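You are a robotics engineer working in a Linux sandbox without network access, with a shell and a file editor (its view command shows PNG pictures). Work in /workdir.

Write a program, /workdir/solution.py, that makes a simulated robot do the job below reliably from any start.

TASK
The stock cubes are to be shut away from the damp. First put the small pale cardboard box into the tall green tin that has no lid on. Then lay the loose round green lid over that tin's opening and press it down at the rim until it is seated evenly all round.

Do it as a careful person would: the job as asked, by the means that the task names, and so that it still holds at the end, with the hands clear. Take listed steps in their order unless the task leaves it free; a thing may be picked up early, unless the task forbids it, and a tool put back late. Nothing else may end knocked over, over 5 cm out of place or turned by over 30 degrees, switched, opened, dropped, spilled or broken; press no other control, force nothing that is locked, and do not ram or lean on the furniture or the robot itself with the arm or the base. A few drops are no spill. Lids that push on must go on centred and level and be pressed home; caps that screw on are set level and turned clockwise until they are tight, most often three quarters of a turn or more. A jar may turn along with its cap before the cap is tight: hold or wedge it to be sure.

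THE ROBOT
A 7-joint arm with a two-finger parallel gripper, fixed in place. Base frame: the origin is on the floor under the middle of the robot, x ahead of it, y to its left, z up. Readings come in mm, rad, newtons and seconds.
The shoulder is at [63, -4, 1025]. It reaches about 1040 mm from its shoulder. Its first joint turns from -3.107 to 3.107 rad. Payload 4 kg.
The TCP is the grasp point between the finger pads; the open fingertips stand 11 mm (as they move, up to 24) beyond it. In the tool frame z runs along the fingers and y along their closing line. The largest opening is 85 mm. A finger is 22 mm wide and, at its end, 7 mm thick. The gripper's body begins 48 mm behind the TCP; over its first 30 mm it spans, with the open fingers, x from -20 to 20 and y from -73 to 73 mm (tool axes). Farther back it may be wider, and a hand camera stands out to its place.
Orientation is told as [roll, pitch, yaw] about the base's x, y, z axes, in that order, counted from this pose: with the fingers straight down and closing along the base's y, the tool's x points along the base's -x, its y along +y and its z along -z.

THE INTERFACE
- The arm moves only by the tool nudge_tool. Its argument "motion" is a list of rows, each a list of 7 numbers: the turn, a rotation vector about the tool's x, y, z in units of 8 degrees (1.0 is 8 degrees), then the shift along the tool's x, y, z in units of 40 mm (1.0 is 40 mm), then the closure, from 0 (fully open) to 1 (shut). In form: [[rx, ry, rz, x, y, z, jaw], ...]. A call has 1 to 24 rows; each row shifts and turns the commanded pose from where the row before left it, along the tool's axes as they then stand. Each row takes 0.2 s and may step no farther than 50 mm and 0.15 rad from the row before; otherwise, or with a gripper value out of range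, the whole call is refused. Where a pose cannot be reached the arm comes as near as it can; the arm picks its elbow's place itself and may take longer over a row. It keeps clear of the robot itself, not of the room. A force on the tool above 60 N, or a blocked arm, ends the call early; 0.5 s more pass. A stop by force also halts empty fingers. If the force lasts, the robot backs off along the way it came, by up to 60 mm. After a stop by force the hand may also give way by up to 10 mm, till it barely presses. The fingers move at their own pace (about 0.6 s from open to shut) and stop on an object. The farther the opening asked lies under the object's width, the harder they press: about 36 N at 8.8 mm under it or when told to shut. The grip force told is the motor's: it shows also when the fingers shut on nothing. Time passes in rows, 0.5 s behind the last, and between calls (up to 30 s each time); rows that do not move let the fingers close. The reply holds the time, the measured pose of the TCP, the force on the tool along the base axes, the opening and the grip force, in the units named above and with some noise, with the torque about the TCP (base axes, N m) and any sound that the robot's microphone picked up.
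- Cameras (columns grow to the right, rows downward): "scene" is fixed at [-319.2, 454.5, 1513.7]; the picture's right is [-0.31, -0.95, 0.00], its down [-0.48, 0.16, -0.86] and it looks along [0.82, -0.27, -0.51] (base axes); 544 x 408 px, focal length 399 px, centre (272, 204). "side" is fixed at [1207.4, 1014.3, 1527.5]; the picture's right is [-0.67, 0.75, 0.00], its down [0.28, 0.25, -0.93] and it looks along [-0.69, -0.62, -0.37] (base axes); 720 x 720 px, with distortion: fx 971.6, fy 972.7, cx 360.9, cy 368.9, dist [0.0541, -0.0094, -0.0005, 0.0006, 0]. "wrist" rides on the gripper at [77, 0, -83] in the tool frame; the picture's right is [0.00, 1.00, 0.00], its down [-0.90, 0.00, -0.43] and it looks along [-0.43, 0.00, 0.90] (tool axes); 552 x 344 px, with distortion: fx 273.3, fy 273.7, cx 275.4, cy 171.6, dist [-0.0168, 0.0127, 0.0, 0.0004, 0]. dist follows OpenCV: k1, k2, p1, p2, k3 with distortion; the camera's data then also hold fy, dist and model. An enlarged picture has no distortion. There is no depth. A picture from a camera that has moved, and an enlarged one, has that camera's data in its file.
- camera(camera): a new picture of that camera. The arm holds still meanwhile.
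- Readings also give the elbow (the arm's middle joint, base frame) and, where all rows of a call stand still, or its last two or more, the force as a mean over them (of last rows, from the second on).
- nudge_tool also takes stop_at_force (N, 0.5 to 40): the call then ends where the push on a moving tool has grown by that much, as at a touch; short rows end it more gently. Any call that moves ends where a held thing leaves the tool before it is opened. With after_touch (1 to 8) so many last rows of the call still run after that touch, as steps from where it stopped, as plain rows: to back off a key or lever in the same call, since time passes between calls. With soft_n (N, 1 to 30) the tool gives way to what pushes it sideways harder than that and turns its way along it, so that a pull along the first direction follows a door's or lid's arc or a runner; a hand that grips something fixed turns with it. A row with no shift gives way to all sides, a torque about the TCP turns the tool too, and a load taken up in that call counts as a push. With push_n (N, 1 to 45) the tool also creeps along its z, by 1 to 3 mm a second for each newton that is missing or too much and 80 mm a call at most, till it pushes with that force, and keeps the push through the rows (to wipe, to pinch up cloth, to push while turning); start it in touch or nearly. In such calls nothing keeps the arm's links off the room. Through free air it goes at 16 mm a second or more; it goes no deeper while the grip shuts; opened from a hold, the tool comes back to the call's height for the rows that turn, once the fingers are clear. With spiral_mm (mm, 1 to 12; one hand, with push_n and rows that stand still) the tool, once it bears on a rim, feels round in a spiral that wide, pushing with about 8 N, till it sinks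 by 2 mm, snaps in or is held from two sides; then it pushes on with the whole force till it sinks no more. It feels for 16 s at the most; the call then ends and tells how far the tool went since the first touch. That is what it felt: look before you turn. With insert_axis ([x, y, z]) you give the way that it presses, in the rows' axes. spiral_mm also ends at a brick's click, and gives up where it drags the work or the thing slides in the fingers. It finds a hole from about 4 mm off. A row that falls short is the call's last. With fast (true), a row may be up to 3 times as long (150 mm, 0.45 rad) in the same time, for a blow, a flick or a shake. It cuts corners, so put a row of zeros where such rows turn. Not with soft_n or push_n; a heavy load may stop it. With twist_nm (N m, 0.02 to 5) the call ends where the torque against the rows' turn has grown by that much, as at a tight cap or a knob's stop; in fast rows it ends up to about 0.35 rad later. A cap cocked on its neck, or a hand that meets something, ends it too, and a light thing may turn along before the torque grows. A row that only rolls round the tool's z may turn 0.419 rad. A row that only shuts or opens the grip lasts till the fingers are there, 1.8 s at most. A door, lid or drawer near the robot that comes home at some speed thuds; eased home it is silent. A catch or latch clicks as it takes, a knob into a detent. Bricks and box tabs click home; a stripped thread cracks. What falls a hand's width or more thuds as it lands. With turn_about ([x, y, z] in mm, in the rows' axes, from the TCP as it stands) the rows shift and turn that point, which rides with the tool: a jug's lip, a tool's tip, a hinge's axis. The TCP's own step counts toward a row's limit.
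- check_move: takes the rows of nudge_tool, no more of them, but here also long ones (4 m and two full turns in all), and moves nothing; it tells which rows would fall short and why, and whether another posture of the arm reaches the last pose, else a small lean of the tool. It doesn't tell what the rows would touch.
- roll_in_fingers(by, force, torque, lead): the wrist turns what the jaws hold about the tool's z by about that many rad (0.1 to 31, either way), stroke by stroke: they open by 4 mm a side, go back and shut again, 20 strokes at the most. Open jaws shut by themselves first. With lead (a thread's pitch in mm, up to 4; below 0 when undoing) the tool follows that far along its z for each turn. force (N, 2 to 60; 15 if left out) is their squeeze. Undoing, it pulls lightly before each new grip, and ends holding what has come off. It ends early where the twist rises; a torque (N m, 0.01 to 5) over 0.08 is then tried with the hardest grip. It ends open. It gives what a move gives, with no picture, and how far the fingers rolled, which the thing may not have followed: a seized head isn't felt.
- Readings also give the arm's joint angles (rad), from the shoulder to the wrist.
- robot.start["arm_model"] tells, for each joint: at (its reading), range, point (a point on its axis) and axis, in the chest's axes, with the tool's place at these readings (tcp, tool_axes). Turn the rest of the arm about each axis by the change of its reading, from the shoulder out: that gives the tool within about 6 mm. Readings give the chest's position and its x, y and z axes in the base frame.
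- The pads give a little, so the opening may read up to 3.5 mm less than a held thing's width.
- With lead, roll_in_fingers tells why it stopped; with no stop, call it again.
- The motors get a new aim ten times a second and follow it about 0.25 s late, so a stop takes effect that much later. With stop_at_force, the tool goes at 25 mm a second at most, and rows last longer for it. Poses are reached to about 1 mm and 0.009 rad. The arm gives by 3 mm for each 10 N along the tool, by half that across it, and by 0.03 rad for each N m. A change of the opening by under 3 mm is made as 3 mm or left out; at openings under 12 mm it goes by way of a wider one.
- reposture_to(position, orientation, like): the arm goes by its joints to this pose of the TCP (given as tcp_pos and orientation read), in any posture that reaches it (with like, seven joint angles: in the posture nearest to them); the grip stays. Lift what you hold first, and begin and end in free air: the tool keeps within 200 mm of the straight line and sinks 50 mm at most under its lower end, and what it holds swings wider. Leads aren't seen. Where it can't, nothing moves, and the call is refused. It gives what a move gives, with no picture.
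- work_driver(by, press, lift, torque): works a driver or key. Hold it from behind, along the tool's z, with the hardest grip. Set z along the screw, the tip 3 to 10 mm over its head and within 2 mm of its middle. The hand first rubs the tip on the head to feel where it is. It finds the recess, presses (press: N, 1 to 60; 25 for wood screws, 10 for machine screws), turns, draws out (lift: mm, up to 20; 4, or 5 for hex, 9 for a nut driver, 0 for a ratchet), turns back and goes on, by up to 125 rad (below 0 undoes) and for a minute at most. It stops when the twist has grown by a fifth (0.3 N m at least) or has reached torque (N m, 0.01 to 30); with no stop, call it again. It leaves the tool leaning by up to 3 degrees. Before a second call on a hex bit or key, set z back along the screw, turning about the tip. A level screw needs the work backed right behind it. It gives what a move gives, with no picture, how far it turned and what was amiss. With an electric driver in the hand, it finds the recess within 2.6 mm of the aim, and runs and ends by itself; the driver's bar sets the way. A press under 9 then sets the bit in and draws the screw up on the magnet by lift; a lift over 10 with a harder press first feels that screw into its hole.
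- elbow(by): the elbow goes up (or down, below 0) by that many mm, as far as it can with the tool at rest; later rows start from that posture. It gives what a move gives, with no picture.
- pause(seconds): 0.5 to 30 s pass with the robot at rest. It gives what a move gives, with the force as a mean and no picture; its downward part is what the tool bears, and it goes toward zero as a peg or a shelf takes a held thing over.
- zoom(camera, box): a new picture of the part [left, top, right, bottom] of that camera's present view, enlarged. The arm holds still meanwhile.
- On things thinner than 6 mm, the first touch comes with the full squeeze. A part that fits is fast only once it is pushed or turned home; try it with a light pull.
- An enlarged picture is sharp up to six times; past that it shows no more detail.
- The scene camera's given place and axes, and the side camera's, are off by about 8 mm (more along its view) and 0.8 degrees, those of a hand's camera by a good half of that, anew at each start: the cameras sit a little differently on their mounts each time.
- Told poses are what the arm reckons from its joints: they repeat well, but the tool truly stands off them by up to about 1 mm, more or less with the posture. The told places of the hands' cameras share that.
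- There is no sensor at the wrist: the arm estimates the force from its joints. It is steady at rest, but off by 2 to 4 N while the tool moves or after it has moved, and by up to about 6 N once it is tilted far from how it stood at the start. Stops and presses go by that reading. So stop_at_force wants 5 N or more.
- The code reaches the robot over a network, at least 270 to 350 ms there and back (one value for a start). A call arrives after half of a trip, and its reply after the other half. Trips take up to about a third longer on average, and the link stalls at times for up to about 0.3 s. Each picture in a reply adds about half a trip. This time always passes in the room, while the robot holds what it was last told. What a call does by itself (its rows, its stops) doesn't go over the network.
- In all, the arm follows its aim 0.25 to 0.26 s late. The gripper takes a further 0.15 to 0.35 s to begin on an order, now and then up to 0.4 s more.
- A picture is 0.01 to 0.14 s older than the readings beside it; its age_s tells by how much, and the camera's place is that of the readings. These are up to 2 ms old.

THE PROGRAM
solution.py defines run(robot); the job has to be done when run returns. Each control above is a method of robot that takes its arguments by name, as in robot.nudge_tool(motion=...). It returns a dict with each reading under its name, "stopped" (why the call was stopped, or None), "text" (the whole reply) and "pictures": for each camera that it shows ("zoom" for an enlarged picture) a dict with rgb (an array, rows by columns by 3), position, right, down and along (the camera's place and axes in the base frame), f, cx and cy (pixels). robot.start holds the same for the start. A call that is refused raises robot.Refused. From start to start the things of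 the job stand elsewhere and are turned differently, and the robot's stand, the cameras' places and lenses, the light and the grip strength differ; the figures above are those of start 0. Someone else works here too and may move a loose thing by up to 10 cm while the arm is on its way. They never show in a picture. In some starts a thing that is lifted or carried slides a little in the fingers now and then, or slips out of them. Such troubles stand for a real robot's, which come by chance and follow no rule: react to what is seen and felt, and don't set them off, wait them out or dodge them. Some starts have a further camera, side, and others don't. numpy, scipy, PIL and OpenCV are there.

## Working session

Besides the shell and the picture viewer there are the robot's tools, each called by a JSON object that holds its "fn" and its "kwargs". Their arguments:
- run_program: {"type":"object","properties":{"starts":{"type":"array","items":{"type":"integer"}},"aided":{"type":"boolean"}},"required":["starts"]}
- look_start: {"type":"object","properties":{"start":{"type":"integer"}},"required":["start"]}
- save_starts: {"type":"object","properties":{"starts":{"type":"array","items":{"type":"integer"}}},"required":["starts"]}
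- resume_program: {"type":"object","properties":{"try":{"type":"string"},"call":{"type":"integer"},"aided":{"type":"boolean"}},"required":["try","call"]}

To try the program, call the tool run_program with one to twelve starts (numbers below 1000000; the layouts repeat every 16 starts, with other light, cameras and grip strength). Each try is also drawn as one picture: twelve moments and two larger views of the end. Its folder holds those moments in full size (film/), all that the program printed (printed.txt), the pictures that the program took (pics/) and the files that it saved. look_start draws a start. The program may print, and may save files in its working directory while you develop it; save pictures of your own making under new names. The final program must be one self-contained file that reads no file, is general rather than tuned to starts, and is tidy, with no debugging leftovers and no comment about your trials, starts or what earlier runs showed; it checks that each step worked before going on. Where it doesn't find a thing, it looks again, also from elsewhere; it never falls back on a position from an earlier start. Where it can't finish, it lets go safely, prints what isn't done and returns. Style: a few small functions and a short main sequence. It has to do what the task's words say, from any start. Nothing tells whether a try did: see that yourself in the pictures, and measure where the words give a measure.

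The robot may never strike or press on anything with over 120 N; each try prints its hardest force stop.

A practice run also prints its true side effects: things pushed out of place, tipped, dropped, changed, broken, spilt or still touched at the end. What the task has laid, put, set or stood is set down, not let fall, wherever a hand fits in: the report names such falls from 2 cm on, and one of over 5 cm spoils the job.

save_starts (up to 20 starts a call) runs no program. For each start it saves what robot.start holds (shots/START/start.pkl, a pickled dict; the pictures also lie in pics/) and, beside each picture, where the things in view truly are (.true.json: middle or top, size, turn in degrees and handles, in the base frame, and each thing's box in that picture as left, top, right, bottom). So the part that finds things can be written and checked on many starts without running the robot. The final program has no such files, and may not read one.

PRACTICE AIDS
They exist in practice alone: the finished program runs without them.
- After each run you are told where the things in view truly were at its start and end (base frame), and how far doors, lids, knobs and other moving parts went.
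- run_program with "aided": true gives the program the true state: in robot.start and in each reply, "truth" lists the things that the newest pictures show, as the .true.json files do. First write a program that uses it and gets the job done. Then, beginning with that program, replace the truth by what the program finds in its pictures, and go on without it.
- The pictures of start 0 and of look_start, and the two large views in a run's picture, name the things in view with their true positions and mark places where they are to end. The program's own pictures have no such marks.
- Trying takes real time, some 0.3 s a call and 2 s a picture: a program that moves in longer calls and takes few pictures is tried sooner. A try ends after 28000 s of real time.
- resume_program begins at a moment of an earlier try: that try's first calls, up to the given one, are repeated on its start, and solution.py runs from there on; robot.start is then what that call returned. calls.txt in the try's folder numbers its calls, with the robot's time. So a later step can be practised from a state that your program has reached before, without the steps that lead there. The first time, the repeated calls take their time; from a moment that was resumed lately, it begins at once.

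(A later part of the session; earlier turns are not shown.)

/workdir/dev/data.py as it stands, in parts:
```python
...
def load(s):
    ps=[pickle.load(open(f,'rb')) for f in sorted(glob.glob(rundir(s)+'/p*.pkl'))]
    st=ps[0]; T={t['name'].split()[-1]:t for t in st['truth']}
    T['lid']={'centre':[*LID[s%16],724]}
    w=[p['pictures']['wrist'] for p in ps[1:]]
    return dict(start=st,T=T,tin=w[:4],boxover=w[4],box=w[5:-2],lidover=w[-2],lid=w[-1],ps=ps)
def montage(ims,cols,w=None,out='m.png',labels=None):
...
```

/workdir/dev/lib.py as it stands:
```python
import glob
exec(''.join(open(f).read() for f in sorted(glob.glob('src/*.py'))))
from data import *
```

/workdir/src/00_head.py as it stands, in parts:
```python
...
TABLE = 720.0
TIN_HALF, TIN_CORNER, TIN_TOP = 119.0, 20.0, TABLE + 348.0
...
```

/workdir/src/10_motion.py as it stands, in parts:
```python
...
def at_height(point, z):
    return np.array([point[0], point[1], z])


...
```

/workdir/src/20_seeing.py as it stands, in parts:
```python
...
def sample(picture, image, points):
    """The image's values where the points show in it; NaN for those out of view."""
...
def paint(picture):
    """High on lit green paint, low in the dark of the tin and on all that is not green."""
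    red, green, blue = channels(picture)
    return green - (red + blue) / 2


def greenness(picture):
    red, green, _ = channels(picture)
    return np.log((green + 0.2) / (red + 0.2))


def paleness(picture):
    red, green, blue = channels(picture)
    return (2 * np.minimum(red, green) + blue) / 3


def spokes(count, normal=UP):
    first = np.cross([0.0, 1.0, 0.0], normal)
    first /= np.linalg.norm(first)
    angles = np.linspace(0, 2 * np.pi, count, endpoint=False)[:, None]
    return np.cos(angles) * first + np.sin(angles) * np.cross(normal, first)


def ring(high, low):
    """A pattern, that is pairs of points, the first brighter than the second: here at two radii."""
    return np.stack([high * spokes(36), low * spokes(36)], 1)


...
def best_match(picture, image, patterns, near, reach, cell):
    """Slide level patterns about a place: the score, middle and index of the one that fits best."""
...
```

{"fn": "resume_program", "kwargs": {"try": "runs/032_start23", "call": 76, "aided": true}}

```text
start 23: the program ran to its end; ended at 205 s after 33 calls; force stops 0; side effects: none; picture: runs/037_start23/film.png
truly, at the start (base frame, mm): stock cube box middle [683.0, 219.0, 756.0], turned -29.0 degrees; stained cracker tin middle [364.0, 371.0, 894.0], turned -146.0 degrees
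truly, at the end (base frame, mm): stained cracker tin middle [364.0, 371.0, 894.0], turned -146.0 degrees; stained tin lid middle [364.0, 371.0, 1068.0], turned 126.0 degrees
[ 364.3  371.7 1068. ]
2 0.0 [3.0, -0.0, 7.0] z1085.8 [-2.0, -2.0, 19.0] z1082.8 [-4.0, -5.0, 40.0] z1082.4 
0 0.0 [0.0, -0.0, 8.0] z1082.2 [-1.0, -2.0, 20.0] z1081.8 [-3.0, -4.0, 40.0] z1081.4 
1 0.0 [1.0, -0.0, 7.0] z1083.5 [1.0, -1.0, 21.0] z1082.0 [0.0, -3.0, 40.0] z1081.6 
3 0.0 [2.0, 1.0, 7.0] z1083.2 [1.0, -1.0, 20.0] z1081.6 [-0.0, -3.0, 41.0] z1081.2
```

```bash
cd /workdir && python - <<'EOF'
import pickle,glob,cv2,numpy as np,sys
sys.path.insert(0,'dev')
from data import montage
ims=[];lab=[]
for d in ['032_start16','032_start17','032_start18','032_start23','032_start26','032_start27','032_start30','031_start28']:
    for f in sorted(glob.glob(f'runs/{d}/p*.pkl')):
        l=pickle.load(open(f,'rb'))
        if l.get('where','').endswith('stow_box/look'):
            ims.append(l['pictures']['wrist']['rgb']); lab.append(f[5:])
montage(ims,3,out='/tmp/m.png',labels=lab)
EOF
```

```text
(no output)
```

View /tmp/m.png

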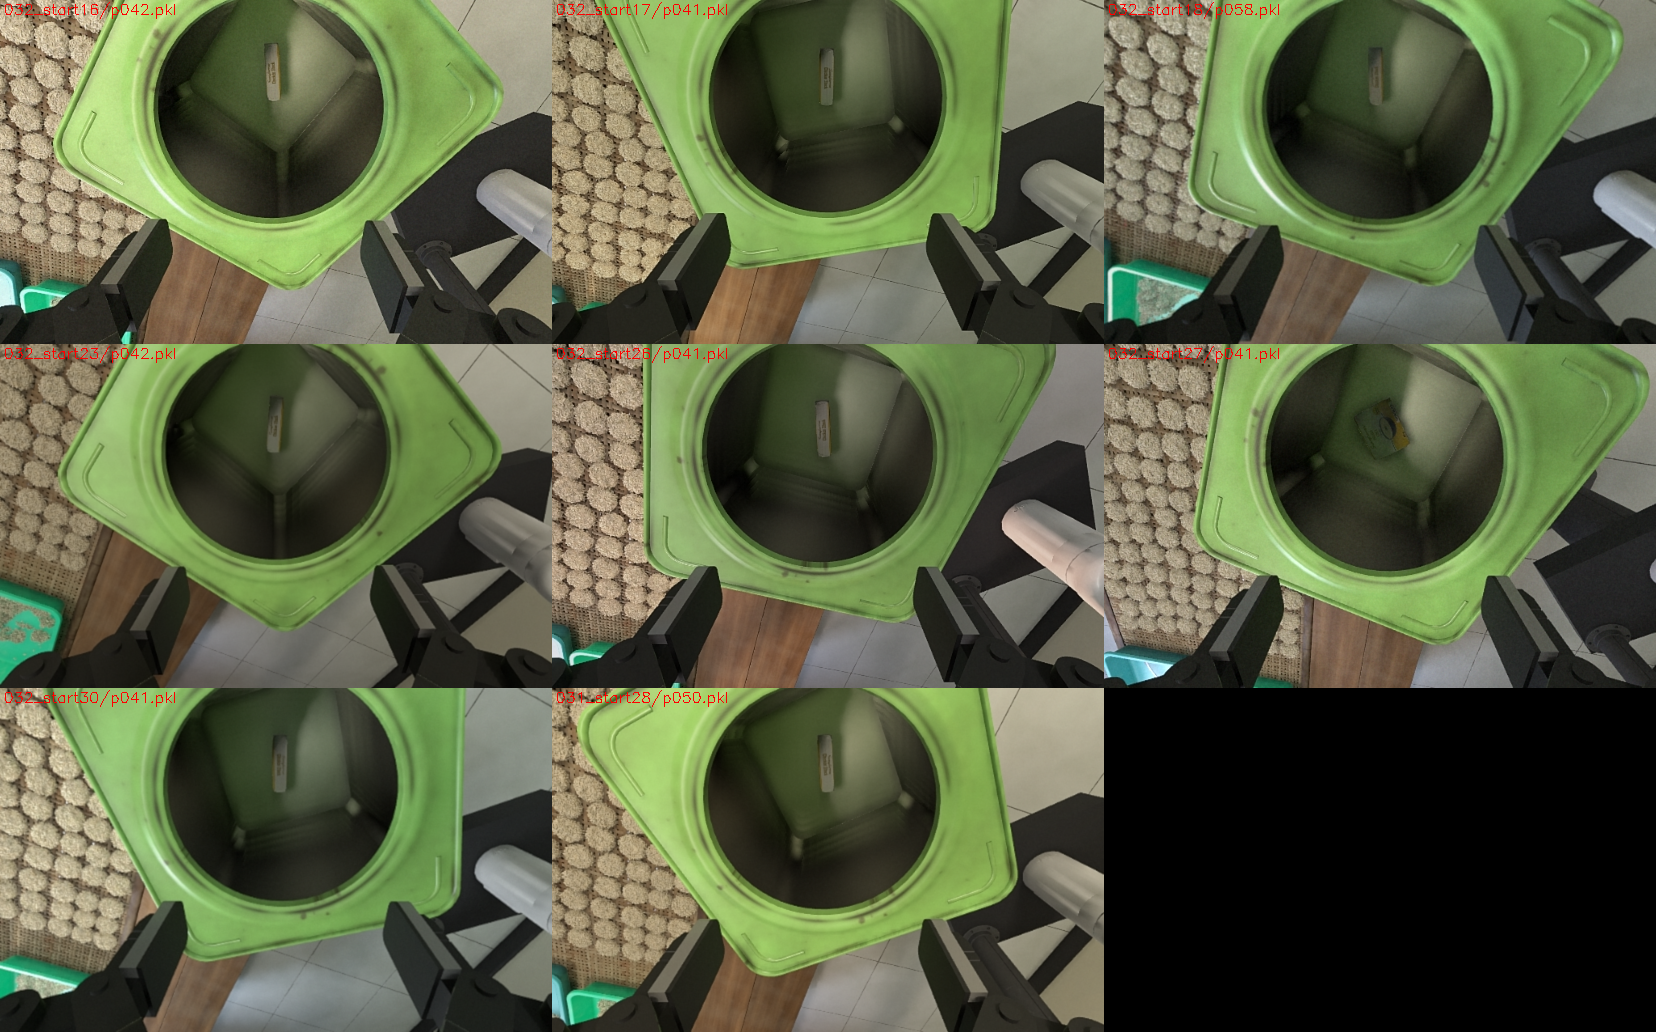

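```bash
cd /workdir && cat > dev/t_in.py <<'EOF'
import sys; sys.path.insert(0,'dev')
def note(*a): pass
exec(open('dev/lib.py').read())
def measure(p, top):
    steps=np.arange(-80,81,2.0)
    grid=at_height(top,TABLE+40)+np.stack(np.meshgrid(steps,steps,[0.0]),-1)[:,:,0]
    out=[]
    ims=[]
    for img in (-greenness(p), np.log(paleness(p)+0.2)):
        fl=sample(p,img,grid)
        # visible through the neck
        t=(TIN_TOP-grid[...,2])/(p['position'][2]-grid[...,2])
        cross=grid+(p['position']-grid)*t[...,None]
        vis=np.linalg.norm((cross-top)[...,:2],axis=-1)<70
        fl=np.nan_to_num(fl)
        d=ndimage.gaussian_filter(fl,1.5)-ndimage.median_filter(fl,25)
        disc=np.hypot(*np.meshgrid(steps,steps))<75
        out.append(round(float(np.percentile(np.abs(d[disc&vis]),99)),3) if (disc&vis).any() else None)
        ims.append(128+600*d*(disc&vis))
    return out,ims
I=[];Lb=[]
for d in ['032_start16','032_start17','032_start18','032_start23','032_start26','032_start27','032_start30','031_start28']:
    e=[];f_=None
    for f in sorted(glob.glob(f'runs/{d}/p*.pkl')):
        l=pickle.load(open(f,'rb')); w=l.get('where','')
        if w.endswith('stow_box/look') or 'calibrate' in w:
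            p=l['pictures']['wrist']; t=[t for t in l['truth'] if t['name'].endswith('tin')][0]
            top=at_height(t['centre'],TIN_TOP); m,ims=measure(p,top)
            if 'calibrate' in w: e.append(m); last=ims
            else: f_=m; I+=last+ims
    print(d,'empty',e,'box',f_)
montage(I,8,w=160,out='/tmp/m.png')
EOF
python dev/t_in.py
```

```text
032_start16 empty [[0.017, 0.075], [0.012, 0.052], [0.013, 0.051], [0.016, 0.078]] box [0.108, 0.36]
032_start17 empty [[0.01, 0.057], [0.01, 0.052], [0.009, 0.04], [0.013, 0.07]] box [0.065, 0.294]
032_start18 empty [[0.018, 0.075], [0.012, 0.061], [0.012, 0.054], [0.018, 0.09]] box [0.095, 0.259]
032_start23 empty [[0.016, 0.067], [0.01, 0.049], [0.007, 0.038], [0.01, 0.082]] box [0.067, 0.356]
032_start26 empty [[0.012, 0.059], [0.01, 0.055], [0.009, 0.046], [0.011, 0.074]] box [0.1, 0.315]
032_start27 empty [[0.014, 0.057], [0.012, 0.043], [0.014, 0.056], [0.019, 0.094]] box [0.121, 0.224]
032_start30 empty [[0.011, 0.063], [0.01, 0.045], [0.01, 0.042], [0.011, 0.086]] box [0.081, 0.312]
031_start28 empty [[0.01, 0.056], [0.008, 0.044], [0.007, 0.043], [0.011, 0.074]] box [0.078, 0.307]
```

View /tmp/m.png

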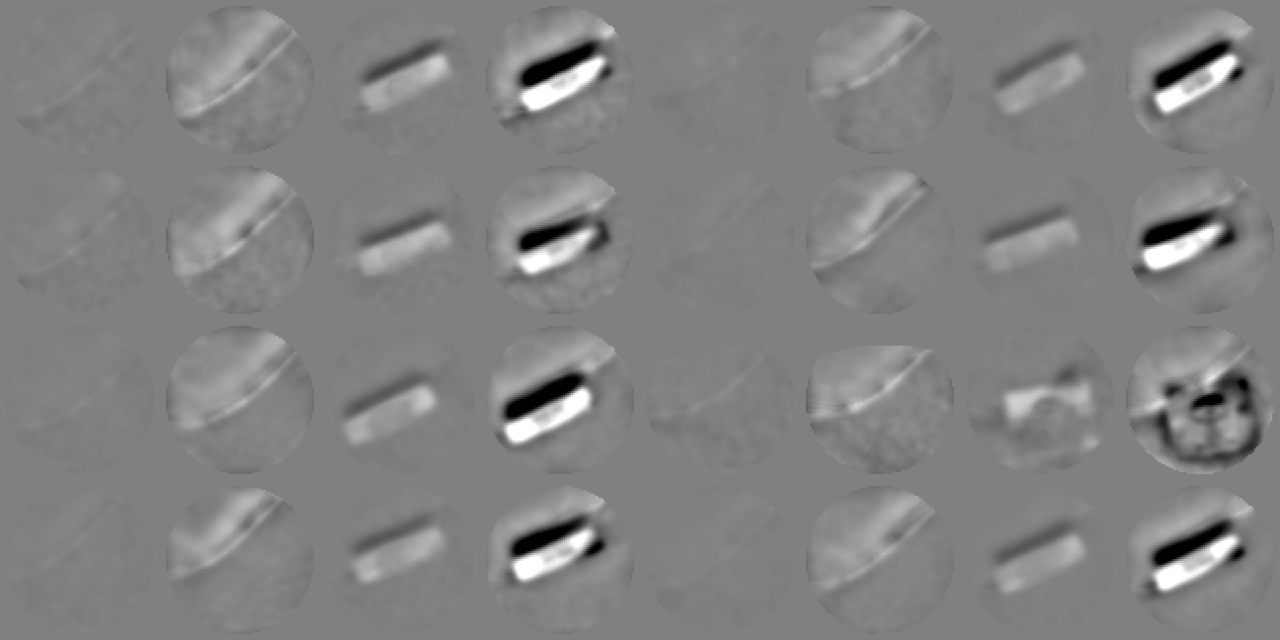

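```bash
cd /workdir && cat > dev/t_laid.py <<'EOF'
import sys; sys.path.insert(0,'dev')
def note(*a): pass
exec(open('dev/lib.py').read())
rs=np.arange(56,100,2)
print(rs)
for d in ['032_start16','032_start17','032_start18','032_start23','032_start26','032_start27','032_start30','031_start28']:
    for f in sorted(glob.glob(f'runs/{d}/p*.pkl')):
        l=pickle.load(open(f,'rb')); w=l.get('where','')
        if w.endswith('lay_lid/look') and l['finger_gap']>80:
            p=l['pictures']['wrist']; t=[t for t in l['truth'] if t['name'].endswith('lid')][0]
            top=at_height(t['centre'],TIN_TOP)
            prof=np.nanmean(sample(p,paint(p),top+rs[:,None,None]*spokes(72)),1)
            print(d,np.round(prof*100).astype(int))
            for pat in (np.r_[ring(82,74),ring(64,74)],ring(82,74),ring(64,74)):
                s,c,_=best_match(p,paint(p),[pat],top+[7,9,0],120,1.5); print('   ',round(s,3),(c-top)[:2],end='')
            print()
        if w.endswith('stow_box/look'):
            p=l['pictures']['wrist']; t=[t for t in l['truth'] if t['name'].endswith('tin')][0];top=at_height(t['centre'],TIN_TOP)
            for pat in (np.r_[ring(82,74),ring(64,74)],ring(82,74),ring(64,74)):
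                s,c,_=best_match(p,paint(p),[pat],top+[7,9,0],120,1.5); print('  open ',round(s,3),(c-top)[:2],end='')
            print()
EOF
python dev/t_laid.py
```

```text
[56 58 60 62 64 66 68 70 72 74 76 78 80 82 84 86 88 90 92 94 96 98]
  open  0.088 [2.5 3. ]  open  0.345 [1. 3.]  open  0.062 [-69.5  30. ]
032_start16 [51 51 51 51 50 48 44 40 35 33 37 46 55 61 62 61 59 57 60 64 67 68]
    0.203 [-2. -3.]    0.267 [-2. -3.]    0.159 [-3.5 -1.5]
  open  0.075 [ 7. -3.]  open  0.323 [ 5.5 -1.5]  open  0.017 [-32.  63.]
032_start17 [45 44 44 42 40 38 34 32 32 33 35 39 43 48 50 52 51 50 53 57 57 56]
    0.177 [-2.   4.5]    0.2 [-0.5  4.5]    0.163 [-2.   4.5]
  open  0.077 [2.5 0. ]  open  0.3 [1. 0.]  open  0.018 [  5.5 -82.5]
032_start18 [46 46 46 46 45 44 40 34 28 27 33 44 54 60 60 52 50 51 54 58 61 62]
    0.183 [1. 0.]    0.269 [ 2.5 -1.5]    0.131 [1. 0.]
  open  0.0 [ 124. -111.]  open  0.19 [ 2.5 -1.5]  open  0.066 [11.5 69. ]
032_start23 [43 43 43 43 42 39 33 25 23 28 37 45 51 52 48 46 48 52 56 58 60 61]
    0.171 [ 2.5 -1.5]    0.236 [ 2.5 -1.5]    0.124 [ 2.5 -1.5]
  open  0.067 [4.  4.5]  open  0.258 [2.5 6. ]  open  0.021 [-74.   6.]
032_start26 [36 36 36 36 34 32 30 27 26 26 28 32 36 37 40 44 45 43 45 47 48 49]
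    0.161 [-3.5 -4.5]    0.208 [-3.5 -4.5]    0.129 [-3.5 -3. ]
  open  0.085 [-2.  -1.5]  open  0.286 [-2.  -1.5]  open  0.028 [11.5 76.5]
032_start27 [40 40 39 39 39 39 37 33 29 27 28 30 34 38 39 42 46 48 49 48 48 49]
    0.119 [ 4. -3.]    0.11 [ 4. -3.]    0.134 [ 4.  -1.5]
  open  0.073 [ 5.5 -7.5]  open  0.292 [ 4.  -7.5]  open  0.016 [-33.5 126. ]
032_start30 [46 46 45 43 40 37 35 35 35 37 39 40 41 43 46 50 52 54 54 53 56 58]
    0.169 [-0.5  7.5]    0.193 [-0.5  6. ]    0.153 [-0.5  7.5]
  open  0.097 [-0.5  3. ]  open  0.357 [-2.   4.5]  open  0.028 [-60.5 -45. ]
031_start28 [45 45 45 45 44 43 40 36 34 33 34 37 41 43 46 51 52 53 55 57 59 60]
    0.187 [-0.5 -4.5]    0.223 [-0.5 -6. ]    0.164 [-2.  -4.5]
```

```bash
cd /workdir && cat > /tmp/mv.py <<'EOF'
import pickle,glob,sys,numpy as np,collections
for d in sorted(sum((glob.glob(f'runs/{p}_start*') for p in sys.argv[1:]),[])):
    pos=collections.defaultdict(set); mx=collections.Counter()
    for f in sorted(glob.glob(d+'/p*.pkl')):
        l=pickle.load(open(f,'rb')); c=collections.Counter()
        for t in l.get('truth',[]):
            pos[t['name']].add(tuple(np.round(np.array(t.get('centre',[0,0,0]))[:2]/8))); c[t['name']]+=1
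        for k in c: mx[k]=max(mx[k],c[k])
    o=[(k,len(v),mx[k]) for k,v in pos.items() if len(v)>mx[k] and 'rice' not in k and k.split()[-1] not in ('box','lid')]
    if o: print(d,o)
EOF
python /tmp/mv.py 027 028 031 032 | cut -c1-200
sed -i 's/for pat in (np.r_\[ring(82,74),ring(64,74)\],ring(82,74),ring(64,74))/for pat in (np.r_[ring(82,73),ring(63,73)],ring(82,73),ring(63,73))/; s/best_match(p,paint(p)/best_match(p,greenness(p)/; s/sample(p,paint(p)/sample(p,greenness(p)/' dev/t_laid.py; python dev/t_laid.py
```

```text
runs/032_start18 [('stained cracker tin', 2, 1)]
runs/032_start26 [('stained cracker tin', 2, 1)]
[56 58 60 62 64 66 68 70 72 74 76 78 80 82 84 86 88 90 92 94 96 98]
  open  0.043 [2.5 3. ]  open  0.125 [1.  1.5]  open  0.02 [-72.5  36. ]
032_start16 [14 14 15 15 14 14 13 12 10 10 12 15 17 19 19 19 19 19 19 19 19 20]
    0.068 [-3.5 -1.5]    0.091 [-3.5 -1.5]    0.049 [-3.5 -1.5]
  open  0.038 [ 8.5 -3. ]  open  0.132 [ 8.5 -3. ]  open  0.012 [-30.5  63. ]
032_start17 [18 18 18 17 17 15 14 14 14 15 16 17 18 20 21 22 22 21 22 22 22 21]
    0.069 [-3.5  4.5]    0.082 [-3.5  4.5]    0.059 [-3.5  4.5]
  open  0.042 [ 2.5 -1.5]  open  0.139 [ 2.5 -1.5]  open  0.015 [ 1.  73.5]
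032_start18 [20 20 20 20 20 20 18 15 12 12 17 22 25 26 26 25 25 25 24 25 26 27]
    0.077 [1. 0.]    0.097 [1. 0.]    0.06 [-0.5  0. ]
  open  0.012 [ 1.  -1.5]  open  0.098 [ 2.5 -1.5]  open  0.036 [11.5 70.5]
032_start23 [15 15 15 15 15 14 12  8  7 10 16 19 20 20 19 19 20 21 21 21 21 21]
    0.061 [ 1.  -1.5]    0.077 [ 1.  -1.5]    0.048 [ 1.  -1.5]
  open  0.042 [4.  4.5]  open  0.138 [4.  4.5]  open  0.012 [ 2.5 79.5]
032_start26 [15 15 15 15 14 14 12 12 11 12 12 13 15 16 18 19 19 19 19 19 20 20]
    0.069 [-5.  -4.5]    0.093 [-5.  -4.5]    0.052 [-3.5 -3. ]
  open  0.056 [-3.5 -1.5]  open  0.178 [-3.5 -1.5]  open  0.023 [-87.5  19.5]
032_start27 [16 17 16 16 17 16 16 14 12 11 12 13 16 18 19 21 22 22 22 22 22 22]
    0.045 [ 4. -3.]    0.057 [ 4. -3.]    0.036 [ 4. -3.]
  open  0.04 [ 7.  -7.5]  open  0.143 [ 5.5 -7.5]  open  0.008 [73.  40.5]
032_start30 [23 23 22 22 21 19 18 18 19 20 20 21 22 24 25 27 27 27 27 28 28 27]
    0.067 [-0.5  6. ]    0.078 [-0.5  6. ]    0.063 [-2.   7.5]
  open  0.044 [1.  4.5]  open  0.145 [-2.  3.]  open  0.01 [-59.   64.5]
031_start28 [13 13 13 14 13 13 12 11 10 10 11 12 13 15 17 18 18 17 18 19 19 19]
    0.063 [-3.5 -4.5]    0.085 [-2. -6.]    0.047 [-3.5 -4.5]
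```

```bash
cd /workdir && python - <<'EOF'
import sys; sys.path.insert(0,'dev')
from data import *
for s in range(16,32):
    d=load(s); st=d['start']; T=d['T']
    print(s, st['tcp_pos'], st['orientation'], np.round(st['joint angles'],1).tolist(), list(st['pictures'])[-1], 'tin',T['tin']['centre'][:2], T['tin']['yaw'], 'box',T.get('box',{}).get('centre'))
EOF
grep -E "slipped|left the tool" runs/03[12]_*/log.txt | cut -c1-250
```

```text
16 [131.7, 352.3, 1259.3] [0.002, 0.0, 0.0] [1.4, 0.2, 0.0, 1.0, -0.0, 2.0, 1.8] side tin [482.0, 329.0] -65.0 box [550.0, 127.0, 756.0]
17 [375.9, 11.9, 1259.6] [0.004, -0.002, 0.0] [2.0, -0.4, 1.4, 1.1, 0.4, 2.0, 2.7] side tin [458.0, 307.0] -16.0 box [660.0, 154.0, 756.0]
18 [363.7, 95.8, 1258.8] [-0.002, -0.002, 0.0] [2.3, -0.3, 1.5, 1.1, 0.3, 2.0, 2.5] side tin [453.0, 382.0] 135.0 box [576.0, 213.0, 756.0]
19 [374.4, -36.1, 1259.5] [0.0, -0.002, 0.0] [0.9, 0.1, 1.2, 1.1, -0.1, 2.0, -2.9] side tin [453.0, 247.0] 165.0 box [598.0, 64.0, 756.0]
20 [275.9, 255.1, 1259.2] [0.0, 0.002, 0.0] [0.9, 0.1, 0.0, 1.1, -0.0, 2.0, 2.3] side tin [480.0, 231.0] -133.0 box [712.0, 149.0, 756.0]
21 [276.5, 254.6, 1258.9] [-0.002, 0.002, -0.002] [0.9, 0.1, 0.0, 1.1, -0.0, 2.0, 2.3] side tin [467.0, 281.0] -56.0 box [583.0, 63.0, 756.0]
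22 [383.4, 254.3, 1259.0] [0.0, 0.0, 0.0] [0.6, 0.3, -0.0, 0.8, 0.0, 2.0, 2.5] side tin [426.0, 328.0] 153.0 box [570.0, 115.0, 756.0]
23 [374.6, 36.6, 1258.6] [0.002, 0.0, -0.002] [2.1, -0.4, 1.4, 1.1, 0.4, 2.0, 2.6] side tin [364.0, 371.0] -146.0 box [683.0, 219.0, 756.0]
24 [210.8, 311.6, 1259.0] [0.0, 0.0, 0.0] [1.2, 0.1, 0.1, 1.0, -0.0, 2.0, 2.0] side tin [507.0, 330.0] -22.0 box [687.0, 169.0, 756.0]
25 [132.5, 352.0, 1259.0] [0.0, 0.0, 0.0] [1.4, 0.2, 0.0, 1.0, -0.0, 2.0, 1.8] side tin [566.0, 330.0] -54.0 box [798.0, 116.0, 756.0]
26 [296.0, 352.1, 1257.4] [0.007, -0.004, 0.0] [1.0, 0.3, 0.0, 0.7, -0.0, 2.0, 2.2] side tin [432.0, 276.0] 46.0 box [710.0, 215.0, 758.0]
27 [135.4, 350.9, 1258.9] [0.0, 0.0, 0.0] [1.4, 0.2, 0.0, 1.0, -0.0, 2.0, 1.8] side tin [595.0, 293.0] -60.0 box [716.0, 1.0, 756.0]
28 [370.6, -65.1, 1259.1] [0.0, -0.002, 0.002] [0.9, 0.1, 1.3, 1.1, -0.1, 2.0, -2.8] side tin [462.0, 310.0] 86.0 box [631.0, 129.0, 756.0]
29 [166.7, 337.3, 1258.8] [0.0, 0.0, 0.0] [1.3, 0.2, 0.0, 1.0, -0.0, 2.0, 1.9] side tin [507.0, 244.0] -54.0 box [587.0, 24.0, 756.0]
30 [408.1, 211.8, 1259.2] [0.0, 0.0, -0.002] [0.4, 0.3, -0.2, 0.8, 0.1, 2.0, 2.5] side tin [418.0, 346.0] 83.0 box [760.0, 213.0, 756.0]
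31 [345.9, 147.7, 1258.5] [-0.002, 0.002, 0.0] [0.4, 0.1, -0.1, 1.1, 0.0, 2.0, 2.7] side tin [465.0, 342.0] -31.0 box [637.0, 173.0, 756.0]
runs/031_start28/log.txt:26 54.7 persist/stow_box/take_box/rise/move nudge {'motion': 16} [634.9, 125.3, 869.1] [0.0, 0.002, 2.653] F [0.4, -1.8, 1.1] gap 14.4 0.0 J [0.4, 0.8, 0.4, 1.2, -0.3, 1.1, -0.5] stopped in row 4: the held thing left the tool
runs/031_start28/log.txt:   # TROUBLE the load slipped out of the fingers
runs/032_start25/log.txt:26 45.7 persist/stow_box/take_box/rise/move nudge {'motion': 16} [797.9, 115.6, 1126.5] [-0.299, 0.374, 2.597] F [-1.4, -1.6, -0.1] gap 15.2 0.1 J [0.2, 0.8, 0.3, 0.5, -0.3, 1.4, -0.6] stopped in row 15: the held thing left t
runs/032_start25/log.txt:   # TROUBLE the load slipped out of the fingers
runs/032_start30/log.txt:54 106.0 persist/lay_lid/take_lid/move nudge {'motion': 16} [194.4, 497.5, 854.0] [0.003, 0.0, -0.274] F [1.4, -0.5, 0.0] gap 0.0 19.6 J [1.2, 0.7, -0.1, 1.5, 0.1, 0.9, 1.5] stopped in row 4: the held thing left the tool; the
runs/032_start30/log.txt:   # TROUBLE the load slipped out of the fingers
```

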